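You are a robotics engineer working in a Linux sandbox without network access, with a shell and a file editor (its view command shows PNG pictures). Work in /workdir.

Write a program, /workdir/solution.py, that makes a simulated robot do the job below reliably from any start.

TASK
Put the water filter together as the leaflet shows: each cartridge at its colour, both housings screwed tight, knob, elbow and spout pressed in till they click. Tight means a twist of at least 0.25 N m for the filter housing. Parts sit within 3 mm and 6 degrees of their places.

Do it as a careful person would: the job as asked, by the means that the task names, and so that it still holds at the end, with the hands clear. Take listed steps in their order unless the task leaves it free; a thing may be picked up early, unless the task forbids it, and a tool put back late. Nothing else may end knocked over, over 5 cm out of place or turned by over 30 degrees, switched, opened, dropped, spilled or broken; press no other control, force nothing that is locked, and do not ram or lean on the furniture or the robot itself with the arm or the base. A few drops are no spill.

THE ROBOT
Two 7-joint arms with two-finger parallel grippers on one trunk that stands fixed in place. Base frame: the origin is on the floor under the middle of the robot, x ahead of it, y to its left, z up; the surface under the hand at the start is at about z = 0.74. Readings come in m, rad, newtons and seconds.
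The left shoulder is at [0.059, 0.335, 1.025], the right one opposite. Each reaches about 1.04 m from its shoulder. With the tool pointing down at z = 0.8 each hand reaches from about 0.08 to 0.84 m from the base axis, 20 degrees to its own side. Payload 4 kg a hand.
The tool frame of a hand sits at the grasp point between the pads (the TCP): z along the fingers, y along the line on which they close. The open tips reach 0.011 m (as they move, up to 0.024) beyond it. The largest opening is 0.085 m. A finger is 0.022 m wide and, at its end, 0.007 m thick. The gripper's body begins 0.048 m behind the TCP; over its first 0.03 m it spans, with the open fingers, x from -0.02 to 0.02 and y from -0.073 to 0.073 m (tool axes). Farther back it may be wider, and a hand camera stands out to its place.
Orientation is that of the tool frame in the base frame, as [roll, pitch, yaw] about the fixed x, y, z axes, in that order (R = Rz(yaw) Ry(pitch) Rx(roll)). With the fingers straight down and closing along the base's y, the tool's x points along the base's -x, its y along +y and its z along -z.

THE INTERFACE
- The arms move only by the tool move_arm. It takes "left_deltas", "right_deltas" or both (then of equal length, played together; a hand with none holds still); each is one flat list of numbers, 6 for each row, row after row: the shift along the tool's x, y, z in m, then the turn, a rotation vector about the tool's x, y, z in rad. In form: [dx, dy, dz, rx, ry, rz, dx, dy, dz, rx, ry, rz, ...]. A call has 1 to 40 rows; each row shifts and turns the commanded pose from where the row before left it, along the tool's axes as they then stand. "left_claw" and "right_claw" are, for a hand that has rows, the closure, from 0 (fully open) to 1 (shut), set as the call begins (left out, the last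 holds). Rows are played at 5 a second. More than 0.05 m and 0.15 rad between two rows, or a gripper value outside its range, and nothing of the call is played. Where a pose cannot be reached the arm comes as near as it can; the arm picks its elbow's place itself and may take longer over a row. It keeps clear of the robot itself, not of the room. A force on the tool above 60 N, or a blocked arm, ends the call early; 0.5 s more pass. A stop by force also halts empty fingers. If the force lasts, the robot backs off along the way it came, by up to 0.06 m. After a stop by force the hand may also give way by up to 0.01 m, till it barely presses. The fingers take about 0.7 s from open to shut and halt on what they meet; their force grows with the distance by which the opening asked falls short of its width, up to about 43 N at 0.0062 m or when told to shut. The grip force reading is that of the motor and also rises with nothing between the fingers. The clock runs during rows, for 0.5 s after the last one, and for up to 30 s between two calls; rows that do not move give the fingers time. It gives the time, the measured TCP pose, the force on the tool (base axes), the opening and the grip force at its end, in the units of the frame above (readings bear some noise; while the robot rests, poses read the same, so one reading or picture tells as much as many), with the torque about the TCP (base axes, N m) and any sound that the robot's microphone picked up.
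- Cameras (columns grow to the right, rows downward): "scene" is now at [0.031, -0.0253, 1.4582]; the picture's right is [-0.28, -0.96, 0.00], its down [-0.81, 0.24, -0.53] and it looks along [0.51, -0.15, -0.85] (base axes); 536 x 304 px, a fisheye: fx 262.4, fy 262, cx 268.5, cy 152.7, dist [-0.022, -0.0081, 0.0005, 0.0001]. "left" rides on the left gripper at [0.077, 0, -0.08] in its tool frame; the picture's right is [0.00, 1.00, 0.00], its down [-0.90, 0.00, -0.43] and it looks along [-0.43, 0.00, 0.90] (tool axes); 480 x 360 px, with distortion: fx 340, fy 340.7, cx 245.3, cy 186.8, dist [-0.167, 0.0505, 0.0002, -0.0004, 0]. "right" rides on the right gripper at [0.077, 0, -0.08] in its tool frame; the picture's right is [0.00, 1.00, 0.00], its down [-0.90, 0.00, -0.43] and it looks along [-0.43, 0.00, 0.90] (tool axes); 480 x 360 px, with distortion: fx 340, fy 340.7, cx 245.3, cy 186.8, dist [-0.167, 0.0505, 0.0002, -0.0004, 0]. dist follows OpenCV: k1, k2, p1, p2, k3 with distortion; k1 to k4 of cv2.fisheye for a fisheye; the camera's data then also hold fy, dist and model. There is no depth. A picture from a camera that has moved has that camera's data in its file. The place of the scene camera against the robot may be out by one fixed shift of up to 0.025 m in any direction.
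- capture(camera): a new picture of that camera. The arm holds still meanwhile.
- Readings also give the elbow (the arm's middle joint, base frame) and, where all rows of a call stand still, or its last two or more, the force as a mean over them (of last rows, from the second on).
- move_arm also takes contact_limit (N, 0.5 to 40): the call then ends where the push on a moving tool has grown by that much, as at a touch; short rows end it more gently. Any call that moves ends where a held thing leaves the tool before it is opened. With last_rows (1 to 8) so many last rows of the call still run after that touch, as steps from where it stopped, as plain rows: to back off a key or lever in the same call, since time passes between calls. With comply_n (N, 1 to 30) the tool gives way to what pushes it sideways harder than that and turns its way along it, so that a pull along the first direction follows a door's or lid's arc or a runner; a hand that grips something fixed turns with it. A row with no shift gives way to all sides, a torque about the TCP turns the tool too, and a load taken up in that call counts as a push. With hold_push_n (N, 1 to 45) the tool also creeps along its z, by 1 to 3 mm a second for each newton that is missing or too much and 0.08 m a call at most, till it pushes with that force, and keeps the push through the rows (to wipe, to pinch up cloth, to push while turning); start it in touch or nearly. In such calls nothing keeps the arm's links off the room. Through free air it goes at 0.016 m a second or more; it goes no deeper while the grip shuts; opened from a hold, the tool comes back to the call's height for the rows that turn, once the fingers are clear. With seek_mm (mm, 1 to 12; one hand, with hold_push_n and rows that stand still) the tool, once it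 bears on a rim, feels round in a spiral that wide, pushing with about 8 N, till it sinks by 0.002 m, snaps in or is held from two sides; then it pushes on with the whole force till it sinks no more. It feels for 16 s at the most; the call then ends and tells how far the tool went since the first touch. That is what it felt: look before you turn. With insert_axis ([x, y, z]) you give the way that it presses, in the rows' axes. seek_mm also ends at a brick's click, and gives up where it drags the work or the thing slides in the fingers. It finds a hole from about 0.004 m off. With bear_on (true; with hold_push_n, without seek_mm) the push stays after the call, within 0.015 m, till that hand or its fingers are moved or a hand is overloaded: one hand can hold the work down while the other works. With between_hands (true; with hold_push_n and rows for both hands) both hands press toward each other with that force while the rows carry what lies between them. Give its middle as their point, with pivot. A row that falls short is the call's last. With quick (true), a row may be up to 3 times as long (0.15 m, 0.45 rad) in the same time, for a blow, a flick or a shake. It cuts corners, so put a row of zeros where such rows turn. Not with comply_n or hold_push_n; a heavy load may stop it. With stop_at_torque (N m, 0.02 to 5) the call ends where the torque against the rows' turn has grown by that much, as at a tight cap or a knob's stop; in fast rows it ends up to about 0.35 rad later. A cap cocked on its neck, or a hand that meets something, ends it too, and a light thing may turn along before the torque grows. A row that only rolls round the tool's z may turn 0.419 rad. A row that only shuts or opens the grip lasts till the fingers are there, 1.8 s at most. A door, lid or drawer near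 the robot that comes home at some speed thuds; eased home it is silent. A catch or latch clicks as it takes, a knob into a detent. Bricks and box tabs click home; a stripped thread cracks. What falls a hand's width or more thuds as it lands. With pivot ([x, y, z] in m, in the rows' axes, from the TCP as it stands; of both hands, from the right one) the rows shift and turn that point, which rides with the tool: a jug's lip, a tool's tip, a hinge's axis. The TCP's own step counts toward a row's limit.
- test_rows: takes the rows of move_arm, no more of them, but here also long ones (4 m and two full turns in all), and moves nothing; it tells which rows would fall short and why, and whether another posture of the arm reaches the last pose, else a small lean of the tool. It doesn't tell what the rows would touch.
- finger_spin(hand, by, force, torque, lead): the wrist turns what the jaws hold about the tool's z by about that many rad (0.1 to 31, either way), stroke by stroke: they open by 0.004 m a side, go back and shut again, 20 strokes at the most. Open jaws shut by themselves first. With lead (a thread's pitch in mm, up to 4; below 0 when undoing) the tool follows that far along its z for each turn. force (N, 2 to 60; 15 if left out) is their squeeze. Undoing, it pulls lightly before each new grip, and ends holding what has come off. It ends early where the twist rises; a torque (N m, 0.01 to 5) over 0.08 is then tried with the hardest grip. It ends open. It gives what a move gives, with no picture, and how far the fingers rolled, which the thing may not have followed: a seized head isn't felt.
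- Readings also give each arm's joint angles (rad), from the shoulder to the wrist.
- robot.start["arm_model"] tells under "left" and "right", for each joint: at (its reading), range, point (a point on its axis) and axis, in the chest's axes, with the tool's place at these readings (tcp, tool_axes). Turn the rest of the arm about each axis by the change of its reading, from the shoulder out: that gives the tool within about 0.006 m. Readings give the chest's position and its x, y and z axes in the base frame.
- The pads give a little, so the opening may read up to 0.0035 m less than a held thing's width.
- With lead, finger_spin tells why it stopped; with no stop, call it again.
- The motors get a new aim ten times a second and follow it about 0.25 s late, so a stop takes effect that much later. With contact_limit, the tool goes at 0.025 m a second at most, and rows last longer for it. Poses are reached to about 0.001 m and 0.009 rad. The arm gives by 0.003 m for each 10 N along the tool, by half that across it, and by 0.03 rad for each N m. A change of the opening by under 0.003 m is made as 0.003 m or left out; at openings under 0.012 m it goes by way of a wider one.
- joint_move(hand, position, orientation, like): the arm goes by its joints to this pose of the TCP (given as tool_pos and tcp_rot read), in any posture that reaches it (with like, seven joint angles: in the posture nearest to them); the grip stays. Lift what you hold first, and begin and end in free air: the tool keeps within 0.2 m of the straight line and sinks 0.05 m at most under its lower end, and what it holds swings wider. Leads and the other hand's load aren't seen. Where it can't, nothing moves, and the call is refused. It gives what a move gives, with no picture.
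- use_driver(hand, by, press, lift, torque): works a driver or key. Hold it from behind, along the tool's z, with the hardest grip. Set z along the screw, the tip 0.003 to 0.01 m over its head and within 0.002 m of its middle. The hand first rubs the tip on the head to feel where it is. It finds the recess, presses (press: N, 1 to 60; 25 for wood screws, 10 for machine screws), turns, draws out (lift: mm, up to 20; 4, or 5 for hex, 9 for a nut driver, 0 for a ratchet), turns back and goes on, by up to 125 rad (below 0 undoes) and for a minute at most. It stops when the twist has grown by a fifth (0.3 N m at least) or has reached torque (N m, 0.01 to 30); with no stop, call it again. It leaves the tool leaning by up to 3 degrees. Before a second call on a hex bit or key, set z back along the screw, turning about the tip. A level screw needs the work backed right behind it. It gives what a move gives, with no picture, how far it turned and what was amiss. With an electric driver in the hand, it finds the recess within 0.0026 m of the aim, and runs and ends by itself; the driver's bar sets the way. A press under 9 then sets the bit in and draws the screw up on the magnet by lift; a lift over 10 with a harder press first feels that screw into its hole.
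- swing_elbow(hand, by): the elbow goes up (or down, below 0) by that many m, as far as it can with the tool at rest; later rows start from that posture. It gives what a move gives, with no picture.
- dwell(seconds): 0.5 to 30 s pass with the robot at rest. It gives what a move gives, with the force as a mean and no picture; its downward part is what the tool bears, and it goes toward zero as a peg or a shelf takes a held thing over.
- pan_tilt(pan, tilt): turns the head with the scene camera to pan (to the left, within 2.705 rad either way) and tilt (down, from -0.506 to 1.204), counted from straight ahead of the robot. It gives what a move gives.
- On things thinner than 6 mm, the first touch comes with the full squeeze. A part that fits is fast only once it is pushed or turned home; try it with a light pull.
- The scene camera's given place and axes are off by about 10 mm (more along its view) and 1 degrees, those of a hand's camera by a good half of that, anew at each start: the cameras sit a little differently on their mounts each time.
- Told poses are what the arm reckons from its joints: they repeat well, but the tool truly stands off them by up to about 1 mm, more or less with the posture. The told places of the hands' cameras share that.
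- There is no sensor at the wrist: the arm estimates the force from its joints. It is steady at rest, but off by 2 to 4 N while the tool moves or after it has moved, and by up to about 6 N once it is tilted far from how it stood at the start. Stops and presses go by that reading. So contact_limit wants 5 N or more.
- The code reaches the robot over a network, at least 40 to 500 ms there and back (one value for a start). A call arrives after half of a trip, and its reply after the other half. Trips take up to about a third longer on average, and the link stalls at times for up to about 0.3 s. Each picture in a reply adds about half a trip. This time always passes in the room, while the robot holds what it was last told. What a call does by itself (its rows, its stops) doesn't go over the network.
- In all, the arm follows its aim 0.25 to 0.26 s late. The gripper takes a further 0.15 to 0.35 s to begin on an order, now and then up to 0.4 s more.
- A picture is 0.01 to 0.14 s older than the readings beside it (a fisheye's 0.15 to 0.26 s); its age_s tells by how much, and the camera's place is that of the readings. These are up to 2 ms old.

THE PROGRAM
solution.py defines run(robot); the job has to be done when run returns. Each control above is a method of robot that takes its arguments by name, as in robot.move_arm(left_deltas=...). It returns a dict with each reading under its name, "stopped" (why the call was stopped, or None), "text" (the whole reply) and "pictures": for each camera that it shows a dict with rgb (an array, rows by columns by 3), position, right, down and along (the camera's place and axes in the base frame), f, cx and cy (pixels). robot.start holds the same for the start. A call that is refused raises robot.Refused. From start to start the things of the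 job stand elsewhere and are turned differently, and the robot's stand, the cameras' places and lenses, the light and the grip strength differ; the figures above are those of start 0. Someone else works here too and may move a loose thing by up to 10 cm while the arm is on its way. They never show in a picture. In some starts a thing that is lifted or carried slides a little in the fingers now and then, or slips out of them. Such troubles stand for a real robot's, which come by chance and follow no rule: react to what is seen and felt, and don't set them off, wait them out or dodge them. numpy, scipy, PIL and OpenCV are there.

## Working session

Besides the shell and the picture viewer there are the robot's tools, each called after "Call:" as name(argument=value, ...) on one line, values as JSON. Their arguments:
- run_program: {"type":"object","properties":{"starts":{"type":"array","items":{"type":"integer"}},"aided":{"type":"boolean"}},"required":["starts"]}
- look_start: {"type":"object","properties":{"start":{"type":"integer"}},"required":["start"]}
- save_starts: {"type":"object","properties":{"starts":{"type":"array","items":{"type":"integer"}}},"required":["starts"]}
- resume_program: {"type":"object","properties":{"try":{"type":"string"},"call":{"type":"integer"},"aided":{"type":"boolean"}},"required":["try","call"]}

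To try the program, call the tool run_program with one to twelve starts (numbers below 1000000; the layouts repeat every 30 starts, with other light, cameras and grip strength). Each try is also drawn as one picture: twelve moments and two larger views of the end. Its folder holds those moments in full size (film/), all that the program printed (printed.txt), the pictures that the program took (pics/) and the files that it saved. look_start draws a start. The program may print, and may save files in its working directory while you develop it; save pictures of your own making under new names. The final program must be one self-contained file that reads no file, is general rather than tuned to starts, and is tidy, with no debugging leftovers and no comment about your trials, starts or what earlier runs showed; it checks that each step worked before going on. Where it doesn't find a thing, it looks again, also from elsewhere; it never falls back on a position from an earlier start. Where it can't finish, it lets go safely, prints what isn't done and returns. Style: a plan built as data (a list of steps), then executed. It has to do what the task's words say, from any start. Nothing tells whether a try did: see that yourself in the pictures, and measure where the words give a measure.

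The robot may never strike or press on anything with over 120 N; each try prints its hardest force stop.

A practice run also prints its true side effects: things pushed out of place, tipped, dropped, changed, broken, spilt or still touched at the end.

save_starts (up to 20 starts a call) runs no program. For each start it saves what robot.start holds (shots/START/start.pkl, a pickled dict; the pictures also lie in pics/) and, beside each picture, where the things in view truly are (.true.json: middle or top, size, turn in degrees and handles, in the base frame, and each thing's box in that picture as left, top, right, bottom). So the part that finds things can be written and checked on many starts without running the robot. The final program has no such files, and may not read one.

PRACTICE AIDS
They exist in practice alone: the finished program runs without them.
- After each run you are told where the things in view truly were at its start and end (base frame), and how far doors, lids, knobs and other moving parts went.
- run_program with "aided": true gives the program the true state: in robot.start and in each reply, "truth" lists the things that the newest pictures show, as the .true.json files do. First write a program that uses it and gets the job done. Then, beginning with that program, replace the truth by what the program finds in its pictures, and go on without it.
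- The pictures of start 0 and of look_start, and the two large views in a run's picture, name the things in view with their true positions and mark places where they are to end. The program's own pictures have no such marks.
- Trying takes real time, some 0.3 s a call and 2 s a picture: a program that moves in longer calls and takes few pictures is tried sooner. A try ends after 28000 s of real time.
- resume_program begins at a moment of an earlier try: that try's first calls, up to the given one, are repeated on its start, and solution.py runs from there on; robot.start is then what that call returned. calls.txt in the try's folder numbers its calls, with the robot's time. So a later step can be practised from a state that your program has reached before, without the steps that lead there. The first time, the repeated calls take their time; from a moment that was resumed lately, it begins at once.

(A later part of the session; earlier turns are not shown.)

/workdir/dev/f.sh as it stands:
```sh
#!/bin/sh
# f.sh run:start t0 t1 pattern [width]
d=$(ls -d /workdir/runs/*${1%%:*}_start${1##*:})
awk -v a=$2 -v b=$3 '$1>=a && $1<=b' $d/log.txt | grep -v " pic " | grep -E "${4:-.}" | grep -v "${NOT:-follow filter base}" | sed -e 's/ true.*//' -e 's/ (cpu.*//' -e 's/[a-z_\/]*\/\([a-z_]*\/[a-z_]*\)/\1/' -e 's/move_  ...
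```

```bash
cd /workdir; dev/f.sh 019:205 0 3000 "centring|====|press|seek|STOP" 170 | sed -n '8,60p'
```

```text
 331.6 centring ring locate [49, 50] share 0.94 n 159 moved 0.0 -0.0 0.5 0.2deg ERR -0.4 -0.6 -0.9 tilt 0.3/0
 340.6 # 141 travel/swing R joint | p -158.5 8.7 168.6 | F -0.3 1.9 0.8 | w 2.1 g2 STOP stopped (right hand): the held thing left the tool; the commanded pose HEARD thud
 340.6 ==== centring ring on the pleated cartridge: the centring ring slipped out of the fingers
 356.4 find centring ring 3 rating 0.71 ERR 1.0 0.2 -0.5 tilt 0.1/0
 363.8 centring ring locate [54] share 0.93 n 69 moved 0.4 1.2 -0.9 0.1deg ERR 1.4 1.3 -1.4 tilt 0.1/0
 367.6 centring ring locate [54, 55] share 0.93 n 161 moved 0.0 0.0 0.2 0.2deg ERR 1.4 1.3 -1.2 tilt 0.2/0
 381.4 centring ring mg [56, 57] share 0.81 n 96 moved -1.2 -2.0 1.9 1.4deg ERR 0.6 0.3 1.3 tilt 1.5/0
 385.7 centring ring mg [58, 59] share 0.70 n 82 moved 0.5 0.9 -0.5 0.8deg ERR 1.1 1.0 0.4 tilt 0.7/1
 390.4 # 167 feel R 4 c8 | p -46.5 12.9 165.1 | F 0.5 1.5 1.8 | w 41.2 g50 STOP 4
 392.8 centring ring inspect [60, 61] share 0.83 n 119 moved 0.2 -0.2 0.6 0.3deg ERR 0.2 1.2 1.7 tilt 0.6/1
 392.8 centring ring inspect [60, 61] share 0.83 n 120 moved -0.2 0.2 2.5 1.8deg ERR 0.2 1.2 1.7 tilt 0.7/1
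 399.2 # 173 reach_over/jaws R 1 right_claw=0.82 | p -59.0 17.7 238.6 | F -0.6 1.3 -0.6 | w 14.7 g0 
 400.7 # 174 travel/swing R joint | p -45.1 11.9 231.0 | F 0.4 0.7 0.2 | w 14.7 g0 
 404.9 # 176 feel R 13 c12 | p -44.8 11.9 171.4 | F -0.5 1.7 4.5 | w 14.7 g0 
 405.9 # 177 slide R 2 | p -45.1 12.6 227.3 | F 0.7 1.6 -0.3 | w 14.7 g0 
 410.0 centring ring inspect [63, 64] share 0.80 n 118 moved 0.1 0.2 -0.2 0.6deg ERR 0.9 0.9 2.8 tilt 1.1/0
 410.0 centring ring inspect [63, 64] share 0.80 n 120 moved -0.1 0.4 2.3 0.9deg ERR 0.9 0.9 2.8 tilt 1.1/0
 415.5 # 182 reach_over/jaws R 1 right_claw=0.82 | p -45.0 12.6 227.9 | F 0.3 1.6 -1.3 | w 14.7 g0 
 416.4 # 183 travel/swing R joint | p -44.7 11.5 231.9 | F 1.5 1.6 -1.0 | w 14.7 g0 
 420.6 # 185 feel R 13 c12 | p -45.0 12.0 172.1 | F -1.8 1.7 7.9 | w 15.2 g1 
 421.8 # 186 slide R 3 | p -44.7 12.2 227.9 | F -0.3 0.6 -0.6 | w 14.7 g0 
 422.6 # 187 slide R 1 | p -44.3 10.7 232.2 | F -0.8 2.1 -1.2 | w 14.7 g0 
 426.6 centring ring inspect [66, 67] share 0.81 n 120 moved -0.0 0.2 -0.0 1.7deg ERR 0.8 1.0 2.6 tilt 1.4/0
 426.6 centring ring inspect [66, 67] share 0.82 n 120 moved -0.1 0.6 2.3 1.8deg ERR 0.8 1.0 2.5 tilt 1.5/0
 432.3 # 192 reach_over/jaws R 1 right_claw=0.82 | p -44.3 11.1 232.5 | F -0.5 2.3 0.8 | w 14.7 g0 
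 433.3 # 193 travel/swing R joint | p -44.6 11.7 231.6 | F 0.2 2.3 0.3 | w 14.7 g0 
 437.4 # 195 feel R 13 c12 | p -45.0 11.7 171.9 | F -0.2 0.2 8.6 | w 14.7 g0 
 438.4 # 196 slide R 2 | p -45.5 11.2 227.5 | F -0.6 1.7 -0.7 | w 14.7 g0 
 439.2 # 197 slide R 1 | p -44.3 12.3 232.6 | F -0.1 0.8 -0.5 | w 14.7 g0 
 443.1 centring ring inspect [69, 70] share 0.81 n 119 moved 0.1 -0.2 0.1 0.5deg ERR 0.8 1.0 2.7 tilt 1.0/0
 443.1 centring ring inspect [69, 70] share 0.82 n 121 moved -0.1 0.4 2.4 0.7deg ERR 0.8 1.0 2.7 tilt 0.8/0
 443.1 ==== centring ring on the pleated cartridge: the centring ring is not home
 443.1 centring ring inspect [71, 72] share 0.82 n 120 moved -0.0 0.1 -0.2 0.5deg ERR 0.9 1.2 2.6 tilt 1.3/0
 443.1 centring ring inspect [71, 72] share 0.82 n 120 moved -0.1 0.5 2.2 1.2deg ERR 0.9 1.2 2.6 tilt 1.3/0
 453.8 centring ring locate [73] share 0.96 n 55 moved 0.1 0.7 -2.7 0.0deg ERR 1.0 1.9 -0.2 tilt 1.2/0
 457.5 centring ring locate [73, 74] share 0.87 n 116 moved -0.3 0.4 -0.8 0.1deg ERR 0.7 2.3 -1.0 tilt 1.2/0
 479.1 centring ring mg [75, 77] share 0.63 n 63 moved -0.6 -2.4 4.6 4.0deg ERR 0.4 -0.5 1.8 tilt 3.9/1
 483.4 centring ring mg [78, 79] share 0.62 n 62 moved 0.7 0.8 0.1 3.0deg ERR 0.4 0.2 1.2 tilt 1.8/2
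 486.4 centring ring mg [80, 81] share 0.62 n 70 moved 0.4 2.3 -3.6 1.9deg ERR 0.3 2.8 -1.6 tilt 2.0/1
 489.1 centring ring mg [82, 83] share 0.65 n 66 moved -1.0 -2.5 3.6 4.2deg ERR 0.6 -0.7 1.2 tilt 4.0/1
 493.7 # 230 feel R 4 c8 | p -43.3 11.8 162.0 | F 0.0 1.9 1.9 | w 41.6 g50 STOP 4
 496.1 centring ring inspect [84, 85] share 0.84 n 123 moved -0.4 -0.4 0.3 3.4deg ERR 1.5 0.4 1.7 tilt 3.3/4
 496.1 centring ring inspect [84, 85] share 0.82 n 122 moved -0.0 0.3 2.8 3.1deg ERR 1.5 0.4 1.7 tilt 3.3/4
 507.7 # 237 reach_over/jaws R 1 right_claw=0.82 | p -48.6 14.7 237.1 | F -1.0 0.7 -0.3 | w 15.2 g0 
 508.8 # 238 travel/swing R joint | p -45.3 11.7 231.1 | F -0.1 0.7 0.6 | w 15.2 g0 
 513.1 # 240 feel R 14 c12 | p -44.7 12.1 172.9 | F -0.8 0.5 7.3 | w 15.2 g0 
 514.2 # 241 slide R 2 | p -44.8 12.1 227.2 | F 0.8 1.3 0.1 | w 15.2 g0 
 518.8 centring ring inspect [87, 88] share 0.78 n 119 moved -0.1 -0.1 0.3 3.3deg ERR 1.2 0.5 1.8 tilt 0.4/0
 518.8 centring ring inspect [87, 88] share 0.79 n 121 moved -0.1 0.2 3.0 0.4deg ERR 1.2 0.5 1.8 tilt 0.5/0
 525.0 # 246 reach_over/jaws R 1 right_claw=0.82 | p -45.5 11.5 227.8 | F 0.2 2.0 0.2 | w 15.2 g0 
 525.9 # 247 travel/swing R joint | p -45.2 11.7 231.6 | F 0.1 2.5 -1.7 | w 15.2 g0 
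 530.0 # 249 feel R 13 c12 | p -44.2 11.9 172.5 | F -0.8 0.9 7.9 | w 15.2 g0 
 531.0 # 250 slide R 2 | p -45.1 12.6 226.9 | F -0.7 2.4 -0.2 | w 15.2 g0 
```

```bash
cd /workdir; wc -l src/*; cat src/75_job*
```

```text
    10 src/00_head.py
    95 src/10_geometry.py
   167 src/20_solids.py
    51 src/30_things.py
    92 src/35_kinds.py
    89 src/40_arm.py
   212 src/50_view.py
   171 src/55_search.py
   205 src/57_scene.py
   261 src/60_motion.py
   214 src/62_grips.py
   180 src/70_lookout.py
   386 src/75_job.py
    41 src/80_plan.py
  2174 total
# ---------------------------------------------------------------- the work

STROKE, TWIST = 2.1, 0.5
DEEPER = {SEAL: 0.003, CENTRER: 0.0015}
WIPE = mm((-2, 5), (-2, 0.5), (1, -4), (2, -12))


def deviation(T, seat, kind):
    """How far a pose is from a seat: sideways, upwards, in its tilt and, unless the kind is round, in its turn."""
    D = inverse(seat) @ T
    return np.hypot(*D[:2, 3]), D[2, 3], angle_between(D[:3, 2], UP), 0.0 if kind.round else np.arctan2(D[1, 0], D[0, 0])


class Job(Lookout):
    """Takes the parts up and fits them to the base."""

    def seat_of(self, step):
        return self.scene.base.T @ pose(p=mm(*step.seat))

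    def at_seat(self, step, within):
        """The parts of the step's kind that are known to lie no farther than this beside its seat."""
        return [part for part in self.scene.parts if part.kind is step.kind and part.T is not None
                and deviation(part.T, self.seat_of(step), part.kind)[0] < within]

    def turned(self, step, T, angle):
        """A pose turned clockwise about a seat's axis, and lowered as by a thread."""
        axis = self.seat_of(step)
        return axis @ pose(about(2, -angle), -0.0005 * angle * UP) @ inverse(axis) @ T

    def look_at_seat(self, hand, step, height, wanted=2, keep_clear=()):
        """Views of a spot over a seat from so many sides, each set right by what it shows of the base.

        This hand stays where it is, the other one goes round if need be.
        """
        point, helper = mm(*step.seat) + height * UP, self.other(hand)
        spots = apply(self.scene.base.T, [point, point - min(height, 0.02) * UP])
        views = [self.view(one) for one in (hand, helper)[:wanted] if one.faces(spots[0])]
        shown = self.scene.track_base(views, point)
        while len(shown) < wanted and len(views) < 4 and self.watch(helper, spots, [view.eye for view in views], keep_clear):
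            views.append(self.view(helper))
            shown = self.scene.track_base(shown + views[-1:], point)
        if not shown:
            self.base_lost = True
            raise Mishap("the base is not where it was")
        return shown

    # Picking up, passing on and putting down.

    def close_in(self, hand, part, grip, distances, locate):
        """Nears a part along the fingers, measuring its place anew before each leg, and grips it."""
        for distance in distances:
            locate()
            if hand.feel(backed(part.T @ grip.T, distance)) > 0.004:
                raise Mishap(f"the {hand.side} hand met something on its way to the {part.kind.name}")
        hand.shut(grip.width)

    def take(self, hand, part, grip):
        way_out, views, planned = FITTINGS[part.kind].way_out, [], part.middle
        upright = part.T[2, 2] > 0.9995 and part.kind is not SEAL

        def locate():
            views.append(self.view(hand))
            share = self.scene.track(part, views, STANDING if upright else LYING)
            if not share or np.linalg.norm(part.middle - planned) > 0.007:
                raise (Moved if share > 0.6 else Mishap)(f"the {part.kind.name} is not where it was")

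        self.park(self.other(hand))
        hand.jaws(grip.opening)
        self.travel(hand, way_out(part.T @ grip.T))
        try:
            self.close_in(hand, part, grip, (0.035, -DEEPER.get(part.kind, 0.0)), locate)
        except Mishap as trouble:
            if not isinstance(trouble, Moved):
                part.lose()
            raise
        part.fast = self.scene.on_base(part) and hand.feel(shifted(hand.T, 0.015 * UP), force=12.0) > 0.006
        if part.fast:
            hand.jaws(grip.opening)
            raise Mishap(f"the {part.kind.name} is held fast")
        part.rest = part.T[:3, :3]
        hand.part, hand.grip, hand.refuge = part, grip, way_out(part.T @ grip.T)[-1]
        hand.retreat()

    def let_go(self, hand, release):
        hand.part = None
        hand.jaws(hand.grip.width + release)
        hand.refuge = backed(hand.T, 0.075)
        hand.retreat()

    def measure_grip(self, hand, views):
        part = hand.part
        part.T = hand.T @ inverse(hand.grip.T)
        if not self.scene.track(part, views, HELD, hand.T[:3, :3]):
            raise Mishap(f"the {part.kind.name} cannot be made out in the fingers")
        hand.grip = hand.grip._replace(T=inverse(part.T) @ hand.T)

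    def hand_over(self, giver, grip):
        """Holds the part out, so that the other hand takes it with this grip."""
        taker, part, count = self.other(giver), giver.part, 4000
        spots = pose(Rotation.random(count, self.chance).as_matrix(),
                     self.chance.uniform(mm(430, -150, 880), mm(700, 150, 1080), (count, 3)))
        ways = {giver: lambda T: [T, backed(T, 0.075)], taker: lambda T: [backed(T, 0.09), T]}
        cost = 3 * spots[:, 2, 3]
        for hand, held in (giver, giver.grip), (taker, grip):
            usable = np.isfinite(cost)
            tools = spots[usable] @ held.T
            cost[usable] += rated(hand, tools[None], [held[1:]], ways[hand], self.fixtures(part), 1.9, 0.03)[0]
            cost[usable] += 10 * np.maximum(0.15 - hand.outward * backed(tools, hand.arm.hand)[:, 1, 3], 0)
        if not np.isfinite(cost.min()):
            raise Mishap("the hands find no place to meet")
        self.park(taker)
        self.travel(giver, ways[giver](spots[cost.argmin()] @ giver.grip.T))
        taker.jaws(grip.opening)
        self.travel(taker, ways[taker](part.T @ grip.T))
        self.close_in(taker, part, grip, (0.03, 0.0), lambda: self.measure_grip(giver, list(map(self.view, self.hands))))
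        taker.part, taker.grip, taker.refuge = part, grip, None
        self.let_go(giver, FITTINGS[part.kind].release)

    def set_down(self, hand, planner=None):
        """Lays the held part on a free spot of the board; with a planner, on one from which it can be fitted."""
        part, board, count = hand.part, self.scene.board, 1500
        kind, fitting, upright = part.kind, FITTINGS[part.kind], self.chance.random(count) < 0.3
        R = any_turns(count, self.chance) @ np.where(upright[:, None, None], np.eye(3), part.rest)
        T = pose(R, apply(board.T, self.chance.uniform(mm(-260, -120, 0), mm(260, 80, 0), (count, 3))) - R @ kind.middle)
        lowest = (apply(T, kind.balls[:, :3])[..., 2] - kind.balls[:, 3]).min(axis=1)
        T = shifted(T, (TABLE_HEIGHT + BOARD_TOP / 1000 + 0.002 - lowest)[:, None] * UP)
        obstacles = self.fixtures(part)
        around = Solids(self.scene.solids(part, board)[1:] + board.solids()[2:])
        room = (around.distance(apply(T, kind.balls[:, :3]), 0.1) - kind.balls[:, 3]).min(axis=1)
        cost = rated(hand, (T @ hand.grip.T)[None], [hand.grip[1:]], fitting.way_out, obstacles, 1.65, 0.0)[0]
        cost += np.where(room > 0.015, -15 * room, np.inf) + upright * (3.0 if kind.stem else 0.3)
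        cost += 4 * np.linalg.norm(T[:, :2, 3] - mm(550, 0), axis=1) + self.chance.random(count) * 0.5
        best = [k for k in np.argsort(cost)[:12] if np.isfinite(cost[k])]
        if not best:
            raise Mishap(f"there is no free spot for the {kind.name}")
        spot = T[next((k for k in best if planner and np.isfinite(planner.best_pick(T[k], obstacles)[0])), best[0])]
        tool = spot @ hand.grip.T
        self.park(self.other(hand))
        self.travel(hand, fitting.way_out(tool)[::-1])
        hand.feel(shifted(tool, -0.003 * UP))
        self.let_go(hand, fitting.release)
        if not self.scene.track(part, [self.view(hand)], ADRIFT):
            part.lose()

    # Fitting.

    def fetch(self, step, planner):
        """Picks up the part of the step's kind that suits its seat best; returns the hand that holds it."""
        options = []
        for part in self.at_seat(step, 0.04) or self.at_seat(step, np.inf):
            cost, hand, grip = planner.best_pick(part.T, self.fixtures(part))
            if hand is None:
                cost, hand, grip = planner.any_pick(part.T, self.fixtures(part), self.chance)
                cost += 10
            towards_seat = np.sign(step.seat[0]) * place(inverse(self.scene.base.T), part.middle)[0]
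            options.append((cost - 6 * towards_seat, hand, part, grip))
        _, hand, part, grip = min(options, key=lambda option: option[0])
        if hand is None:
            part.lose()
            raise Mishap(f"there is no way to grip the {part.kind.name}")
        self.take(hand, part, grip)
        return hand

    def bring(self, step):
        """Gets a part to the step's seat, passing it from hand to hand or laying it down anew if need be."""
        planner = Planner(self.hands, FITTINGS[step.kind], self.seat_of(step))
        for _ in range(5):
            hand = next((hand for hand in self.hands if hand.part), None)
            if hand is None:
                self.find_lost(step.kind)
                hand = self.fetch(step, planner)
            part, obstacles = hand.part, self.fixtures(hand.part)
            cost, tool = planner.best_seating(hand, hand.grip, obstacles)
            passing, grip = planner.best_taking(self.other(hand), hand.grip, obstacles) if cost > 1.5 else (np.inf, None)
            if passing < cost:
                self.hand_over(hand, grip)
            elif np.isfinite(cost):
                self.insert(hand, step, tool)
                return part
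            else:
                self.set_down(hand, planner)
        raise Mishap(f"the {step.kind.name} could not be got into a grip that fits")

    def line_up(self, hand, step, height, keep_clear):
        """Brings the held part right over its seat, at this height; returns the tool's pose that would seat it."""
        part, fitting = hand.part, FITTINGS[step.kind]
        for _ in range(4):
            self.measure_grip(hand, self.look_at_seat(hand, step, height, 2, keep_clear))
            seat = self.seat_of(step)
            if part.kind.round:
                seat = pose(frame(seat[:3, 2], part.T[:3, 0]), seat[:3, 3])
            tool = seat @ hand.grip.T
            aside, above, tilt, turn = deviation(part.T, seat, part.kind)
            cost = hand.rate([T[None] for T in fitting.way_in(tool)], hand_balls(hand.width), self.fixtures(part),
                             fitting.room - 0.002)
            if not np.isfinite(cost[0]):
                raise Mishap(f"the {part.kind.name} has shifted in the fingers")
            hand.feel(shifted(tool, height * UP))
            if aside < 0.0018 and max(tilt, abs(turn)) < 0.04 and above < height + 0.006:
                break
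        return tool

    def lower(self, hand, tool, height, enough):
        """Lowers the held part towards this height over its seat, feeling for the way in if it sticks."""
        for seeking in (False, True):
            if seeking:
                hand.seek()
                tool = pose(tool[:3, :3], np.r_[hand.T[:2, 3], tool[2, 3]])
            hand.feel(shifted(tool, height * UP))
            if hand.T[2, 3] - tool[2, 3] < enough:
                return
        raise Mishap(f"the {hand.part.kind.name} did not go in")

    def insert(self, hand, step, tool):
        part, fitting, watcher = hand.part, FITTINGS[step.kind], self.other(hand)
        way, seat = fitting.way_in(tool), self.seat_of(step)
        swept = [item for T in way[1:] for item in hand_solids(T, hand.width + 0.01)]
        self.park(watcher)
        self.travel(hand, way)
        heights = *fitting.entries, fitting.entries[0] + max(part.kind.heart[2] * bool(part.kind.stem), 0.015)
        self.watch(watcher, [place(seat, height * UP) for height in heights], [(way[1] @ hand.mount)[:3, 3]], swept)
        for entry, following in zip(fitting.entries, (*fitting.entries[1:], None)):
            tool = self.line_up(hand, step, entry + 0.004, swept)
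            if following:
                self.lower(hand, tool, following + 0.004, following + 0.01)
        self.lower(hand, tool, fitting.rest - 0.003, fitting.sunk)
        if fitting.push and not part.fast:
            hand.push(fitting.push)
        self.let_go(hand, fitting.release)

    def inspect(self, part, step):
        """Measures where a part lies that has been let go at its seat; how it is turned shows best from above."""
        heart = place(self.seat_of(step), part.kind.heart)
        hand = min(self.hands, key=lambda hand: np.linalg.norm(hand.T[:3, 3] - heart))
        if not part.kind.round:
            top = place(self.seat_of(step), 2 * part.kind.middle[2] * UP)
            self.aim_camera(hand, top, top + 0.17 * UP + LEEWAY / 2, 20 * np.linalg.norm(LEEWAY, axis=1))
        views = self.look_at_seat(hand, step, part.kind.heart[2])
        if not self.scene.track(part, views, SEATED if part.kind.stem else ADRIFT, elsewhere=[self.seat_of(step)]):
            part.lose()
            raise Mishap(f"the {part.kind.name} is not at its seat")

    # Finishing what is on its seat but not yet home.

    def reach_over(self, part, step, offset, holds, gap, way=lambda T: [T]):
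        """Brings the hand that is best placed just over a spot by a part's seat; returns it and the tool's pose there."""
        grips, seat = Grips(part.kind, holds, (gap,)), shifted(self.seat_of(step), offset)
        tools = seat @ grips.T
        costs = np.array([rated(hand, tools, grips.jaws, lambda T: [shifted(T, 0.06 * UP), *way(T)], self.fixtures(part), 0.8)
                          for hand in self.hands]) + grips.cost[:, None]
        if not np.isfinite(costs.min()):
            raise Mishap(f"no hand reaches the {part.kind.name} at its seat")
        side, *index = cheapest(costs)
        hand, grip = self.hands[side], grips.one(*index)
        self.park(self.other(hand))
        hand.jaws(grip.opening)
        self.travel(hand, [shifted(seat @ grip.T, 0.06 * UP), *way(seat @ grip.T)])
        self.look_at_seat(hand, step, 0.0, 1, hand_solids(seat @ grip.T, grip.opening))
        return hand, shifted(self.seat_of(step), offset) @ grip.T

    def slip_down(self, part, step):
        """Wipes the high side of a sealing ring over the edge of its boss, with the closed fingertips."""
        out = unit((self.seat_of(step)[:3, 3] - place(part.T, 0.024 * UP)) * (1, 1, 0))
        hand, tool = self.reach_over(part, step, 0.023 * out + 0.018 * UP, from_above(0, 5.7, steepest=20), 0)
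        first, *rest = (shifted(tool, r * out + z * UP) for r, z in WIPE)
        hand.feel(first)
        hand.feel(*rest, step=0.002, force=18.0)
        hand.retreat()

    def press_level(self, part, step):
        """Presses a centring ring down its peg, with a fingertip on either side of that."""
        hand, tool = self.reach_over(part, step, 0 * UP, from_above(15, FITTINGS[part.kind].top + 5.7, steepest=30), 0)
        hand.feel(shifted(tool, 0.012 * UP), shifted(tool, -0.003 * UP), force=12.0)
        hand.retreat()

    def swivel(self, part, step, angle):
        """Turns an elbow clockwise in its port."""
        hand, tool = self.reach_over(part, step, 0.001 * UP, from_above(14.6, 36.5), 8)
        if hand.feel(shifted(tool, 0.02 * UP), tool) > 0.004:
            raise Mishap(f"the fingers did not get round the {part.kind.name}")
        opening, rest = hand.opening, hand.force
        hand.shut(0.0146)
        count = int(abs(angle) / 0.05) + 1
        hand.rows([hand.giving_way(rest)] + [difference(tool, self.turned(step, tool, angle / count))] * count)
        hand.jaws(opening)
        hand.retreat()

    def click_in(self, part, step):
        """Presses on a part's top with the closed fingertips, once it points the right way."""
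        turn = deviation(part.T, self.seat_of(step), part.kind)[3]
        if abs(turn) > 0.045:
            return self.swivel(part, step, turn)
        hand, tool = self.reach_over(part, step, 0 * UP, from_above(0, FITTINGS[part.kind].top + 5.7, steepest=30), 0)
        clicks = hand.clicks
        hand.feel(shifted(tool, 0.015 * UP), shifted(tool, -0.003 * UP))
        if hand.clicks == clicks:
            hand.push(52.0)
        part.fast = part.fast or hand.clicks > clicks
        hand.retreat()

    def screw_tight(self, part, step):
        """Turns a housing down its thread, stroke by stroke, till it bears a firm twist."""
        def arc(angle):
            count = int(abs(angle) / 0.135) + 1
            return [difference(tool, self.turned(step, tool, angle / count))] * count

        height = deviation(part.T, self.seat_of(step), part.kind)[1]
        hand, tool = self.reach_over(part, step, height * UP, from_above(48.5, 90, 14, steepest=20), 6,
                                     lambda T: [self.turned(step, T, angle) for angle in np.linspace(0, STROKE, 5)])
        if hand.feel(shifted(tool, 0.04 * UP), tool) > 0.004:
            raise Mishap("the fingers did not get round the housing")
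        opening = hand.opening
        for _ in range(16):
            idle, rest, start = hand.torque[2], hand.force, hand.T
            hand.shut(0.048)
            stuck = hand.rows([hand.giving_way(rest)] + arc(STROKE), stop_at_torque=TWIST)["stopped"]
            for _ in range(10 if stuck else 0):
                if idle - hand.torque[2] > 1.3 * TWIST:
                    break
                hand.rows(arc(0.012)[0] + hand.giving_way(rest) / 2)
            loaded, easing = hand.torque[2], hand.giving_way(rest)
            hand.jaws(opening)
            part.fast = bool(stuck) and hand.torque[2] - loaded > 0.75 * TWIST
            if part.fast:
                break
            hand.rows([easing] + arc(-np.linalg.norm(difference(start, hand.T)[3:]) if stuck else -STROKE))
        hand.refuge = shifted(hand.T, 0.06 * UP)
        hand.retreat()

    # Steps.

    def is_on(self, part, step):
        """Whether a part is on its guide, if not yet home."""
        aside, above, tilt, turn = deviation(part.T, self.seat_of(step), part.kind)
        return (aside < 0.005 and above < FITTINGS[part.kind].sunk + 0.002 and abs(turn) < 0.5
                and tilt < (0.45 if part.kind is SEAL else 0.15))

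    def is_home(self, part, step):
        aside, above, tilt, turn = deviation(part.T, self.seat_of(step), part.kind)
        if step.fastened:
            return part.fast and max(aside, abs(above)) < 0.0035 and max(tilt, abs(turn)) < 0.15
        return aside < 0.003 and -0.005 < above < 0.002 and tilt < 0.09

    def advance(self, step, afresh):
        """Does what a step still lacks, and checks it; afresh, a part that lies on the seat is taken up again."""
        if self.base_lost:
            self.find_base()
        for hand in self.hands:
            if hand.part and afresh:
                self.set_down(hand)
        part = None
        if not any(hand.part for hand in self.hands):
            self.find_lost(step.kind)
            part = next(iter(self.at_seat(step, 0.012)), None)
        if part:
            self.inspect(part, step)
        stuck = part and not part.fast and (not step.finish or afresh and part.kind not in (SEAL, HOUSING))
        if not part or not self.is_home(part, step) and (stuck or not self.is_on(part, step)):
            part = self.bring(step)
            self.inspect(part, step)
        for _ in range(3):
            if step.finish and self.is_on(part, step) and not self.is_home(part, step):
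                step.finish(self, part, step)
                self.inspect(part, step)
        if not self.is_home(part, step):
            raise Mishap(f"the {part.kind.name} is not home")
        self.scene.join(part, pose(p=mm(*step.seat)))

    def recover(self):
        """Takes both hands back into free air."""
        self.keep_above(None)
        for hand in self.hands:
            if hand.part is None and hand.width < hand.opening - 0.002:
                hand.jaws(hand.opening)
            if hand.refuge is not None and np.linalg.norm(hand.T[:3, 3] - hand.refuge[:3, 3]) > 0.005:
                hand.play([hand.refuge], 0.02)

    def withdraw(self):
        """Lays down what is still held, and takes the hands clear."""
        for hand in self.hands:
            if hand.part:
                self.set_down(hand)
        for hand in self.hands:
            self.park(hand)
```

```bash
cd /workdir; cat src/80_plan* src/70_lookout* src/35_kinds*
```

```text
# ---------------------------------------------------------------- the plan

# A seat is given in the base's frame (mm). A fastened part counts as home only after its click or its twist.
Step = namedtuple("Step", "title kind seat finish fastened", defaults=(None, False))
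WHITE_BOSS, ORANGE_BOSS = BOSSES["pleated"], BOSSES["resin"]
PLAN = [
    Step("sealing ring round the white boss", SEAL, (*WHITE_BOSS, DECK), Job.slip_down),
    Step("sealing ring round the orange boss", SEAL, (*ORANGE_BOSS, DECK), Job.slip_down),
    Step("pleated cartridge on the white boss", PLEATED, (*WHITE_BOSS, 58)),
    Step("resin cartridge on the orange boss", RESIN, (*ORANGE_BOSS, 58)),
    Step("centring ring on the pleated cartridge", CENTRER, (*WHITE_BOSS, 140), Job.press_level),
    Step("centring ring on the resin cartridge", CENTRER, (*ORANGE_BOSS, 140), Job.press_level),
    Step("housing screwed over the pleated cartridge", HOUSING, (*WHITE_BOSS, 48), Job.screw_tight, True),
    Step("housing screwed over the resin cartridge", HOUSING, (*ORANGE_BOSS, 48), Job.screw_tight, True),
    Step("knob clicked onto the valve", KNOB, (*VALVE, 50), Job.click_in, True),
    Step("elbow clicked into the blue port", ELBOW, (*INLET, 46), Job.click_in, True),
    Step("spout clicked into the chrome port", SPOUT, (*OUTLET, 46), None, True),
]
ATTEMPTS = 10


def persist(job, title, action, attempts):
    """Tries an action, which is told the attempt's number, till it passes its own checks."""
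    for attempt in range(attempts):
        try:
            job.recover()
            action(attempt)
            return True
        except (Mishap, job.robot.Refused, ValueError, IndexError) as trouble:
            print(f"{title}: {trouble}")
    return False


def run(robot):
    job, to_do = Job(robot), list(PLAN)
    if persist(job, "survey", lambda attempt: job.survey(), 2):
        while to_do and persist(job, to_do[0].title, lambda attempt: job.advance(to_do[0], attempt % 3 == 2), ATTEMPTS):
            print("done:", to_do.pop(0).title)
    persist(job, "hands clear", lambda attempt: job.withdraw(), 3)
    for step in to_do:
        print("not done:", step.title)
# ---------------------------------------------------------------- going places and looking

LEEWAY = mm((0, 0, 0), (-50, 0, 0), (-100, 0, 0), (0, 50, 0), (0, -50, 0), (0, 0, 40), (-60, 0, 40), (50, 0, 0),
            (-150, 0, 40))
DOME = np.array([distance * np.array([np.cos(up) * np.cos(around), np.cos(up) * np.sin(around), np.sin(up)])
                 for distance, up, around in product((0.21, 0.28), np.radians([25, 40, 55, 72]), np.arange(16) * np.pi / 8)])


class Lookout:
    """The two hands, as they move about over the scene and take pictures of it."""

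    def __init__(self, robot):
        readings = dict(robot.start)
        self.robot, self.chance = robot, np.random.default_rng(0)
        self.hands = [Hand(robot, side, readings) for side in ("left", "right")]
        self.scene = Scene(self.chance)
        self.unseen, self.base_lost = [], False

    def other(self, hand):
        return self.hands[1 - self.hands.index(hand)]

    def fixtures(self, *without):
        return Solids(TRUNK + self.unseen + self.scene.solids(*without))

    def obstacles(self, hand, more=()):
        return Solids(self.fixtures(hand.part).items + self.other(hand).solids() + list(more))

    def keep_above(self, height):
        """Sets the height under which things may stand that have not been found."""
        self.unseen = block((200, -900, 0), (1300, 900, 1000 * height), TABLE, 0) if height else []

    def travel(self, hand, way):
        """Takes a hand to the first of some poses, in a posture from which it can go on through the rest."""
        cost, q, _, _ = hand.postures(np.array([way]))
        q = hand.arm.solve(way[0], q[0, 0]) if np.isfinite(cost[0]) else None
        if q is None:
            raise NoWay(f"the {hand.side} hand does not reach that far")
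        known = TRUNK + self.scene.solids(hand.part) + self.other(hand).solids()
        route, hand.refuge = hand.route(q, [Solids(group) for group in (known, self.unseen) if group], self.chance), None
        for q in route:
            hand.swing(q)
        hand.refuge = hand.T

    def park(self, hand, first=True):
        """Takes a hand out of the way, after the other one if that hems it in."""
        spot = mm(400, 480 * hand.outward, 1130)
        if np.linalg.norm(hand.T[:3, 3] - spot) > 0.02:
            T = pose(frame(-UP, (1, 0, 0)), spot) @ SPINS
            try:
                self.travel(hand, [T[hand.postures(T[:, None])[0].argmin()]])
            except NoWay:
                if not first:
                    raise
                self.park(self.other(hand), False)
                self.park(hand, False)

    def view(self, hand):
        picture = self.robot.capture(camera=hand.side)["pictures"][hand.side]
        return View(hand.camera, picture, hand.T, hand.solids() + self.other(hand).solids())

    def aim_camera(self, hand, target, eyes, costs, keep_clear=()):
        """Takes a hand's camera to the best of some places, facing the target; tells whether there was one."""
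        rolls = SPINS[::2]
        T = (pose(frame(target - eyes), eyes)[:, None] @ rolls @ inverse(hand.mount)).reshape(-1, 4, 4)
        cost = hand.rate([T], hand.balls(), self.obstacles(hand, keep_clear), 0.015) + np.repeat(costs, len(rolls))
        wrists = backed(T, hand.arm.hand)[:, :3, 3]
        apart = hand.outward * (wrists[:, 1] - backed(self.other(hand).T, hand.arm.hand)[1, 3])
        cost += np.where(apart > 0.08, 10 * np.maximum(0.22 - apart, 0), np.inf)
        for _ in range(3):
            best = cost.argmin()
            if not np.isfinite(cost[best]):
                break
            try:
                self.travel(hand, [T[best]])
                return True
            except NoWay:
                cost[np.linalg.norm(wrists - wrists[best], axis=1) < 0.12] = np.inf
        return False

    def tour(self, hand, stops):
        """The views from about these pairs of a target and an eye."""
        return [self.view(hand) for target, eye in stops
                if self.aim_camera(hand, target, eye + LEEWAY, 5 * np.linalg.norm(LEEWAY, axis=1))]

    def watch(self, hand, points, eyes_so_far, keep_clear=(), scale=1.0):
        """Takes a camera to where it sees some points freely, and from another side than the other eyes did."""
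        target = np.mean(points, axis=0)
        spots = (np.array(points)[:, None] + 0.015 * np.r_[np.eye(3), -np.eye(3)[:2]]).reshape(-1, 3)
        eyes, things = target + scale * DOME, Solids(self.scene.solids())
        hands = Solids(self.other(hand).solids() + list(keep_clear))
        costs = 3 * np.linalg.norm(DOME, axis=1) + 0.5 * unit(DOME)[:, 2]
        for k, eye in enumerate(eyes):
            rays, reach = unit(spots - eye), np.linalg.norm(spots - eye, axis=1)
            costs[k] += 3 * np.mean((things.cast(eye, rays)[0] < reach - 0.04) | (hands.cast(eye, rays)[0] < reach))
        for eye in eyes_so_far:
            costs += 1.5 * (unit(DOME) @ unit(eye - target)) ** 2
        return self.aim_camera(hand, target, eyes, costs, keep_clear)

    def wide_views(self, aside=0.0):
        stops = mm(((680, 50, 750), (480, 180, 1170)), ((740, 280, 750), (600, 180, 1150)),
                   ((520, 300, 750), (520, 440, 1170))) + aside * self.chance.normal(size=(3, 2, 3)) * (1, 1, 0)
        return [view for hand in self.hands for view in self.tour(hand, stops * (1, hand.outward, 1))]

    def close_views(self):
        """Views of both ends of the board, and of the base."""
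        views, board = [], self.scene.board.T
        for hand in self.hands:
            side, middle = np.array([1, hand.outward, 1]), board[:3, 3]
            far, near = apply(board, mm((230, -130, 10), (230, 80, 10)) * (np.sign(board[1, 0]) * hand.outward, 1, 1))
            stops = [(far, far + mm(-100, 80, 320) * side), (near, near + mm(40, -100, 320) * side)]
            stops += [(middle + mm(0, 30, 50) * side, middle + eye * side)
                      for eye in mm((0, -80, 270), (-80, 80, 270), (30, 150, 260))]
            views += self.tour(hand, stops)
            self.park(hand)
        return views

    def survey(self):
        """Finds the station, what stands round it and the loose parts."""
        scene = self.scene
        for hand in self.hands:
            if hand.T[2, 3] < 1.06:
                hand.slide(shifted(hand.T, (1.07 - hand.T[2, 3]) * UP))
        self.keep_above(1.012)
        for aside in (0.0, 0.04, 0.08):
            views = self.wide_views(aside)
            if scene.find_station(views) and scene.find_leaflet(views):
                break
        else:
            raise Mishap("the filter's base and its leaflet were not found")
        self.keep_above(0.905)
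        views += self.close_views()
        scene.base.T, scene.board.T, _ = calibrate(views, scene.base.T, scene.board.T, (4, 3, 2, 2))
        scene.find_tray(views)
        scene.find_all(scene.parts, views)
        self.keep_above(None)

    def views_round(self, point, count):
        """Views of a point from several sides."""
        views = []
        for hand in sorted(self.hands, key=lambda hand: -hand.outward * point[1]):
            self.park(self.other(hand))
            while len(views) < count and self.watch(hand, [point], [view.eye for view in views], scale=1.35):
                views.append(self.view(hand))
            if views:
                break
        return views

    def find_base(self):
        """Looks for the base again after it has been moved."""
        self.keep_above(0.93)
        for hand in self.hands:
            self.park(hand)
        views = self.wide_views(0.02)
        self.keep_above(None)
        if not self.scene.find_base(views):
            raise Mishap("the base was not found")
        self.base_lost = False

    def find_lost(self, needed):
        """Looks for the parts whose places are not known: round where each was last seen, and then all over.

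        Only for a part of the needed kind is a search that failed made again.
        """
        scene = self.scene
        for part in [part for part in scene.parts if part.T is None and (part.kind is needed or not part.hunted)]:
            part.hunted = True
            self.keep_above(0.86)
            views, near = [], part.last_seen
            if near is not None:
                near, part.last_seen = np.r_[near[:2], TABLE_HEIGHT + 0.03], None
                views = self.views_round(near, 3)
            if not (views and scene.find(part, views, 0.3, near)):
                for hand in self.hands:
                    self.park(hand)
                scene.find_all([other for other in scene.parts if other.T is None], views + self.wide_views(0.03) + self.close_views())
            self.keep_above(None)
        if all(part.T is None for part in scene.parts if part.kind is needed):
            raise Mishap(f"the {needed.name} was not found")


# ---------------------------------------------------------------- the things (mm, z = 0 at each one's foot)

class Kind:
    """The shape of a thing, and the coloured balls that it is looked for by.

    A round thing looks the same however it is turned about its own z; a flat one can only stand upright.
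    """

    def __init__(self, name, solids, tints=(), marks=None, round=True, flat=False, stem=0):
        self.name, self.shape, self.round, self.flat = name, Solids(solids), round, flat
        self.balls = self.shape.balls(0.04 if flat else 0.007)
        centres, extent = self.shape.T[:, :3, 3], self.shape.extent
        self.middle = ((centres - extent).min(axis=0) + (centres + extent).max(axis=0)) / 2
        probes = Solids(marks).balls(0.022 if flat else 0.012) if marks else self.balls[np.isin(self.balls[:, 4], tints)]
        self.probes = probes if flat else probes[spread_out(probes[:, :3], 18)]
        self.heart = self.probes[:, :3].mean(axis=0)
        self.stem = stem / 1000
        self.balls = np.r_[self.balls, self.shape.rims()]
        self.bearing = self.balls[self.balls[:, 2] > self.stem]
        self.drawn = self.shape.edges[~self.shape.box].any()


def lines(points, radius, colour):
    return [item for a, b in zip(points, points[1:]) for item in rod(a, b, radius, colour)]


def oblong(x, y, z):
    return [(x, y, z), (-x, y, z), (-x, -y, z), (x, -y, z), (x, y, z)]


def fence(x, y, low, high, thickness, colour, edges):
    """Four walls round an oblong."""
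    return [item for side in (-1, 1) for corner in ((x - thickness, -y, low), (-x, y - thickness, low))
            for item in block(np.multiply(corner, (side, side, 1)), (side * x, side * y, high), colour, edges)]


TABLE_HEIGHT = 0.74
BOSSES = {"pleated": (-45, 12), "resin": (45, 12)}
STANDS = (190, -115), (185, -35)
INLET, OUTLET, VALVE = (-105, 12), (105, 20), (105, -28)
DECK, BOARD_TOP = 44, 12

BASE = Kind("filter base",
            block((-125, -50, BOARD_TOP), (125, 50, DECK), WHITE, 0)
            + block((19, -43, DECK - 14), (71, -25, DECK + 0.2), ORANGE)
            + [item for x, y in BOSSES.values() for item in post(x, y, DECK, 56, 21, DARK)
               + post(x, y, 56, 76, 4.75, DARK, edges=LIMBS)]
            + post(*INLET, DECK, 60, 10.8, BLUE) + post(*OUTLET, DECK, 60, 11, STEEL)
            + post(*VALVE, DECK, 50, 9, STEEL) + post(*VALVE, 50, 63, 3.5, STEEL, edges=LIMBS),
            marks=[item for x, y in BOSSES.values() for item in post(x, y, 28, 68, 18, DARK)]
            + post(*INLET, 43, 61, 8, BLUE) + rod((22, -34, DECK), (68, -34, DECK), 3, ORANGE)
            + lines([(-45, -34, DECK), (-105, -30, DECK)], 6, WHITE), round=False, flat=True)
BOARD = Kind("parts board",
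             block((-300, -160, 0), (300, 120, 11), WOOD, 0) + block((-300, -160, 11), (300, 120, 11.5), MAT)
             + [block((x - 13.3, y - 13.3, 11), (x + 13.3, y + 13.3, 28), WOOD)[0] for x, y in STANDS]
             + [block((x - 28.4, -115.8, 11), (x + 28.4, -104.2, 19), WOOD)[0] for x in (-255, -170)], (WOOD,),
             round=False, flat=True)
LEAFLET_FACE = pose(about(0, -np.pi / 6))
LEAFLET = Kind("leaflet", block((-211, 0, 0), (211, 55, 305), WHITE, 0, LEAFLET_FACE)
               + block((-211, 110, 0), (211, 197, 200), WHITE, 0),
               marks=Solids(lines([(-201, 0, 276), (-201, 0, 12), (201, 0, 12), (201, 0, 276)], 0.3, BLACK)
                            + lines([(-121, 0, 276), (-121, 0, 12)], 0.3, BLACK)
                            + lines([(-40, 0, 276), (-40, 0, 12)], 0.3, BLACK)
                            + lines([(-201, 0, 144), (80, 0, 144), (80, 0, 12)], 0.3, BLACK)
                            + lines([(-140, 0, 130), (-132, 0, 130), (-136, 0, 136)], 3, BLUE)
                            + lines([(-5, 0, 65), (37, 0, 63)], 2, BLUE)
                            + lines([(146, 0, 55), (160, 0, 55)], 2, ORANGE)).at(LEAFLET_FACE), round=False, flat=True)
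TRAY = Kind("tray", block((-107, -142, 0), (107, 142, 4), WOOD, 0) + fence(109, 144, 0, 28, 8, WOOD, 0)
            + fence(115, 150, 28, 29.5, 10, WOOD, RIMS)
            + block((-85, -110, 0), (85, 110, 55), CLOTH, 0) + post(0, 0, 55, 115, 75, CLOTH, edges=0),
            marks=lines(oblong(105, 135, 28), 1, WOOD) + lines(oblong(126, 161, 28), 1, TABLE)
            + lines(oblong(15, 15, 50), 10, CLOTH), round=False, flat=True)
SEAL = Kind("sealing ring", post(0, 0, 0, 4, 25.75, RED, bore=21.6), (RED,))
PLEATED = Kind("pleated cartridge",
               post(0, 0, 5, 77, 16.7, PLEATS, edges=LIMBS) + post(0, 0, 0, 5, 17, GREY) + post(0, 0, 77, 82, 17, GREY)
               + post(0, 0, 82, 92, 4.7, GREY),
               marks=post(0, 0, 5, 70, 12, PLEATS) + post(0, 0, 76, 84, 14, WHITE) + post(0, 0, 84, 92, 4, WHITE))
RESIN = Kind("resin cartridge", post(0, 0, 0, 82, 16.7, ORANGE) + post(0, 0, 82, 92, 4.6, ORANGE), (ORANGE,))
CENTRER = Kind("centring ring", post(0, 0, 0, 7, 20.9, DARK, bore=5), (DARK,))
HOUSING = Kind("filter housing",
               post(0, 0, 0, 23.5, 26.3, BLUE, bore=22) + post(0, 0, 23.5, 111, 24.4, GLASS), (BLUE,))
KNOB = Kind("valve knob", post(0, 0, 0, 18, 12.4, BLUE), (BLUE,))
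ELBOW = Kind("inlet elbow",
             post(0, 0, 0, 14, 4.6, BLUE) + post(0, 0, 14, 28.5, 8.6, BLUE) + post(0, 0, 28.5, 42.5, 7.3, BLUE)
             + rod((0, 0, 36.8), (-24.5, 0, 36.8), 4.7, BLUE), (BLUE,), round=False, stem=14)
SPOUT = Kind("swan neck spout",
             post(0, 0, 0, 14, 4.6, STEEL) + post(0, 0, 14, 30, 8.7, STEEL)
             + post(0, 0, 30, 99.5, 3.8, STEEL, edges=LIMBS) + post(48, 0, 88.5, 99.5, 3.8, STEEL)
             + bend((24, 0, 99.5), (-1, 0, 0), (0, 0, 1), 24, (np.arange(8) + 0.5) * np.pi / 8, 7.6, STEEL),
             (STEEL,), round=False, stem=14)
```

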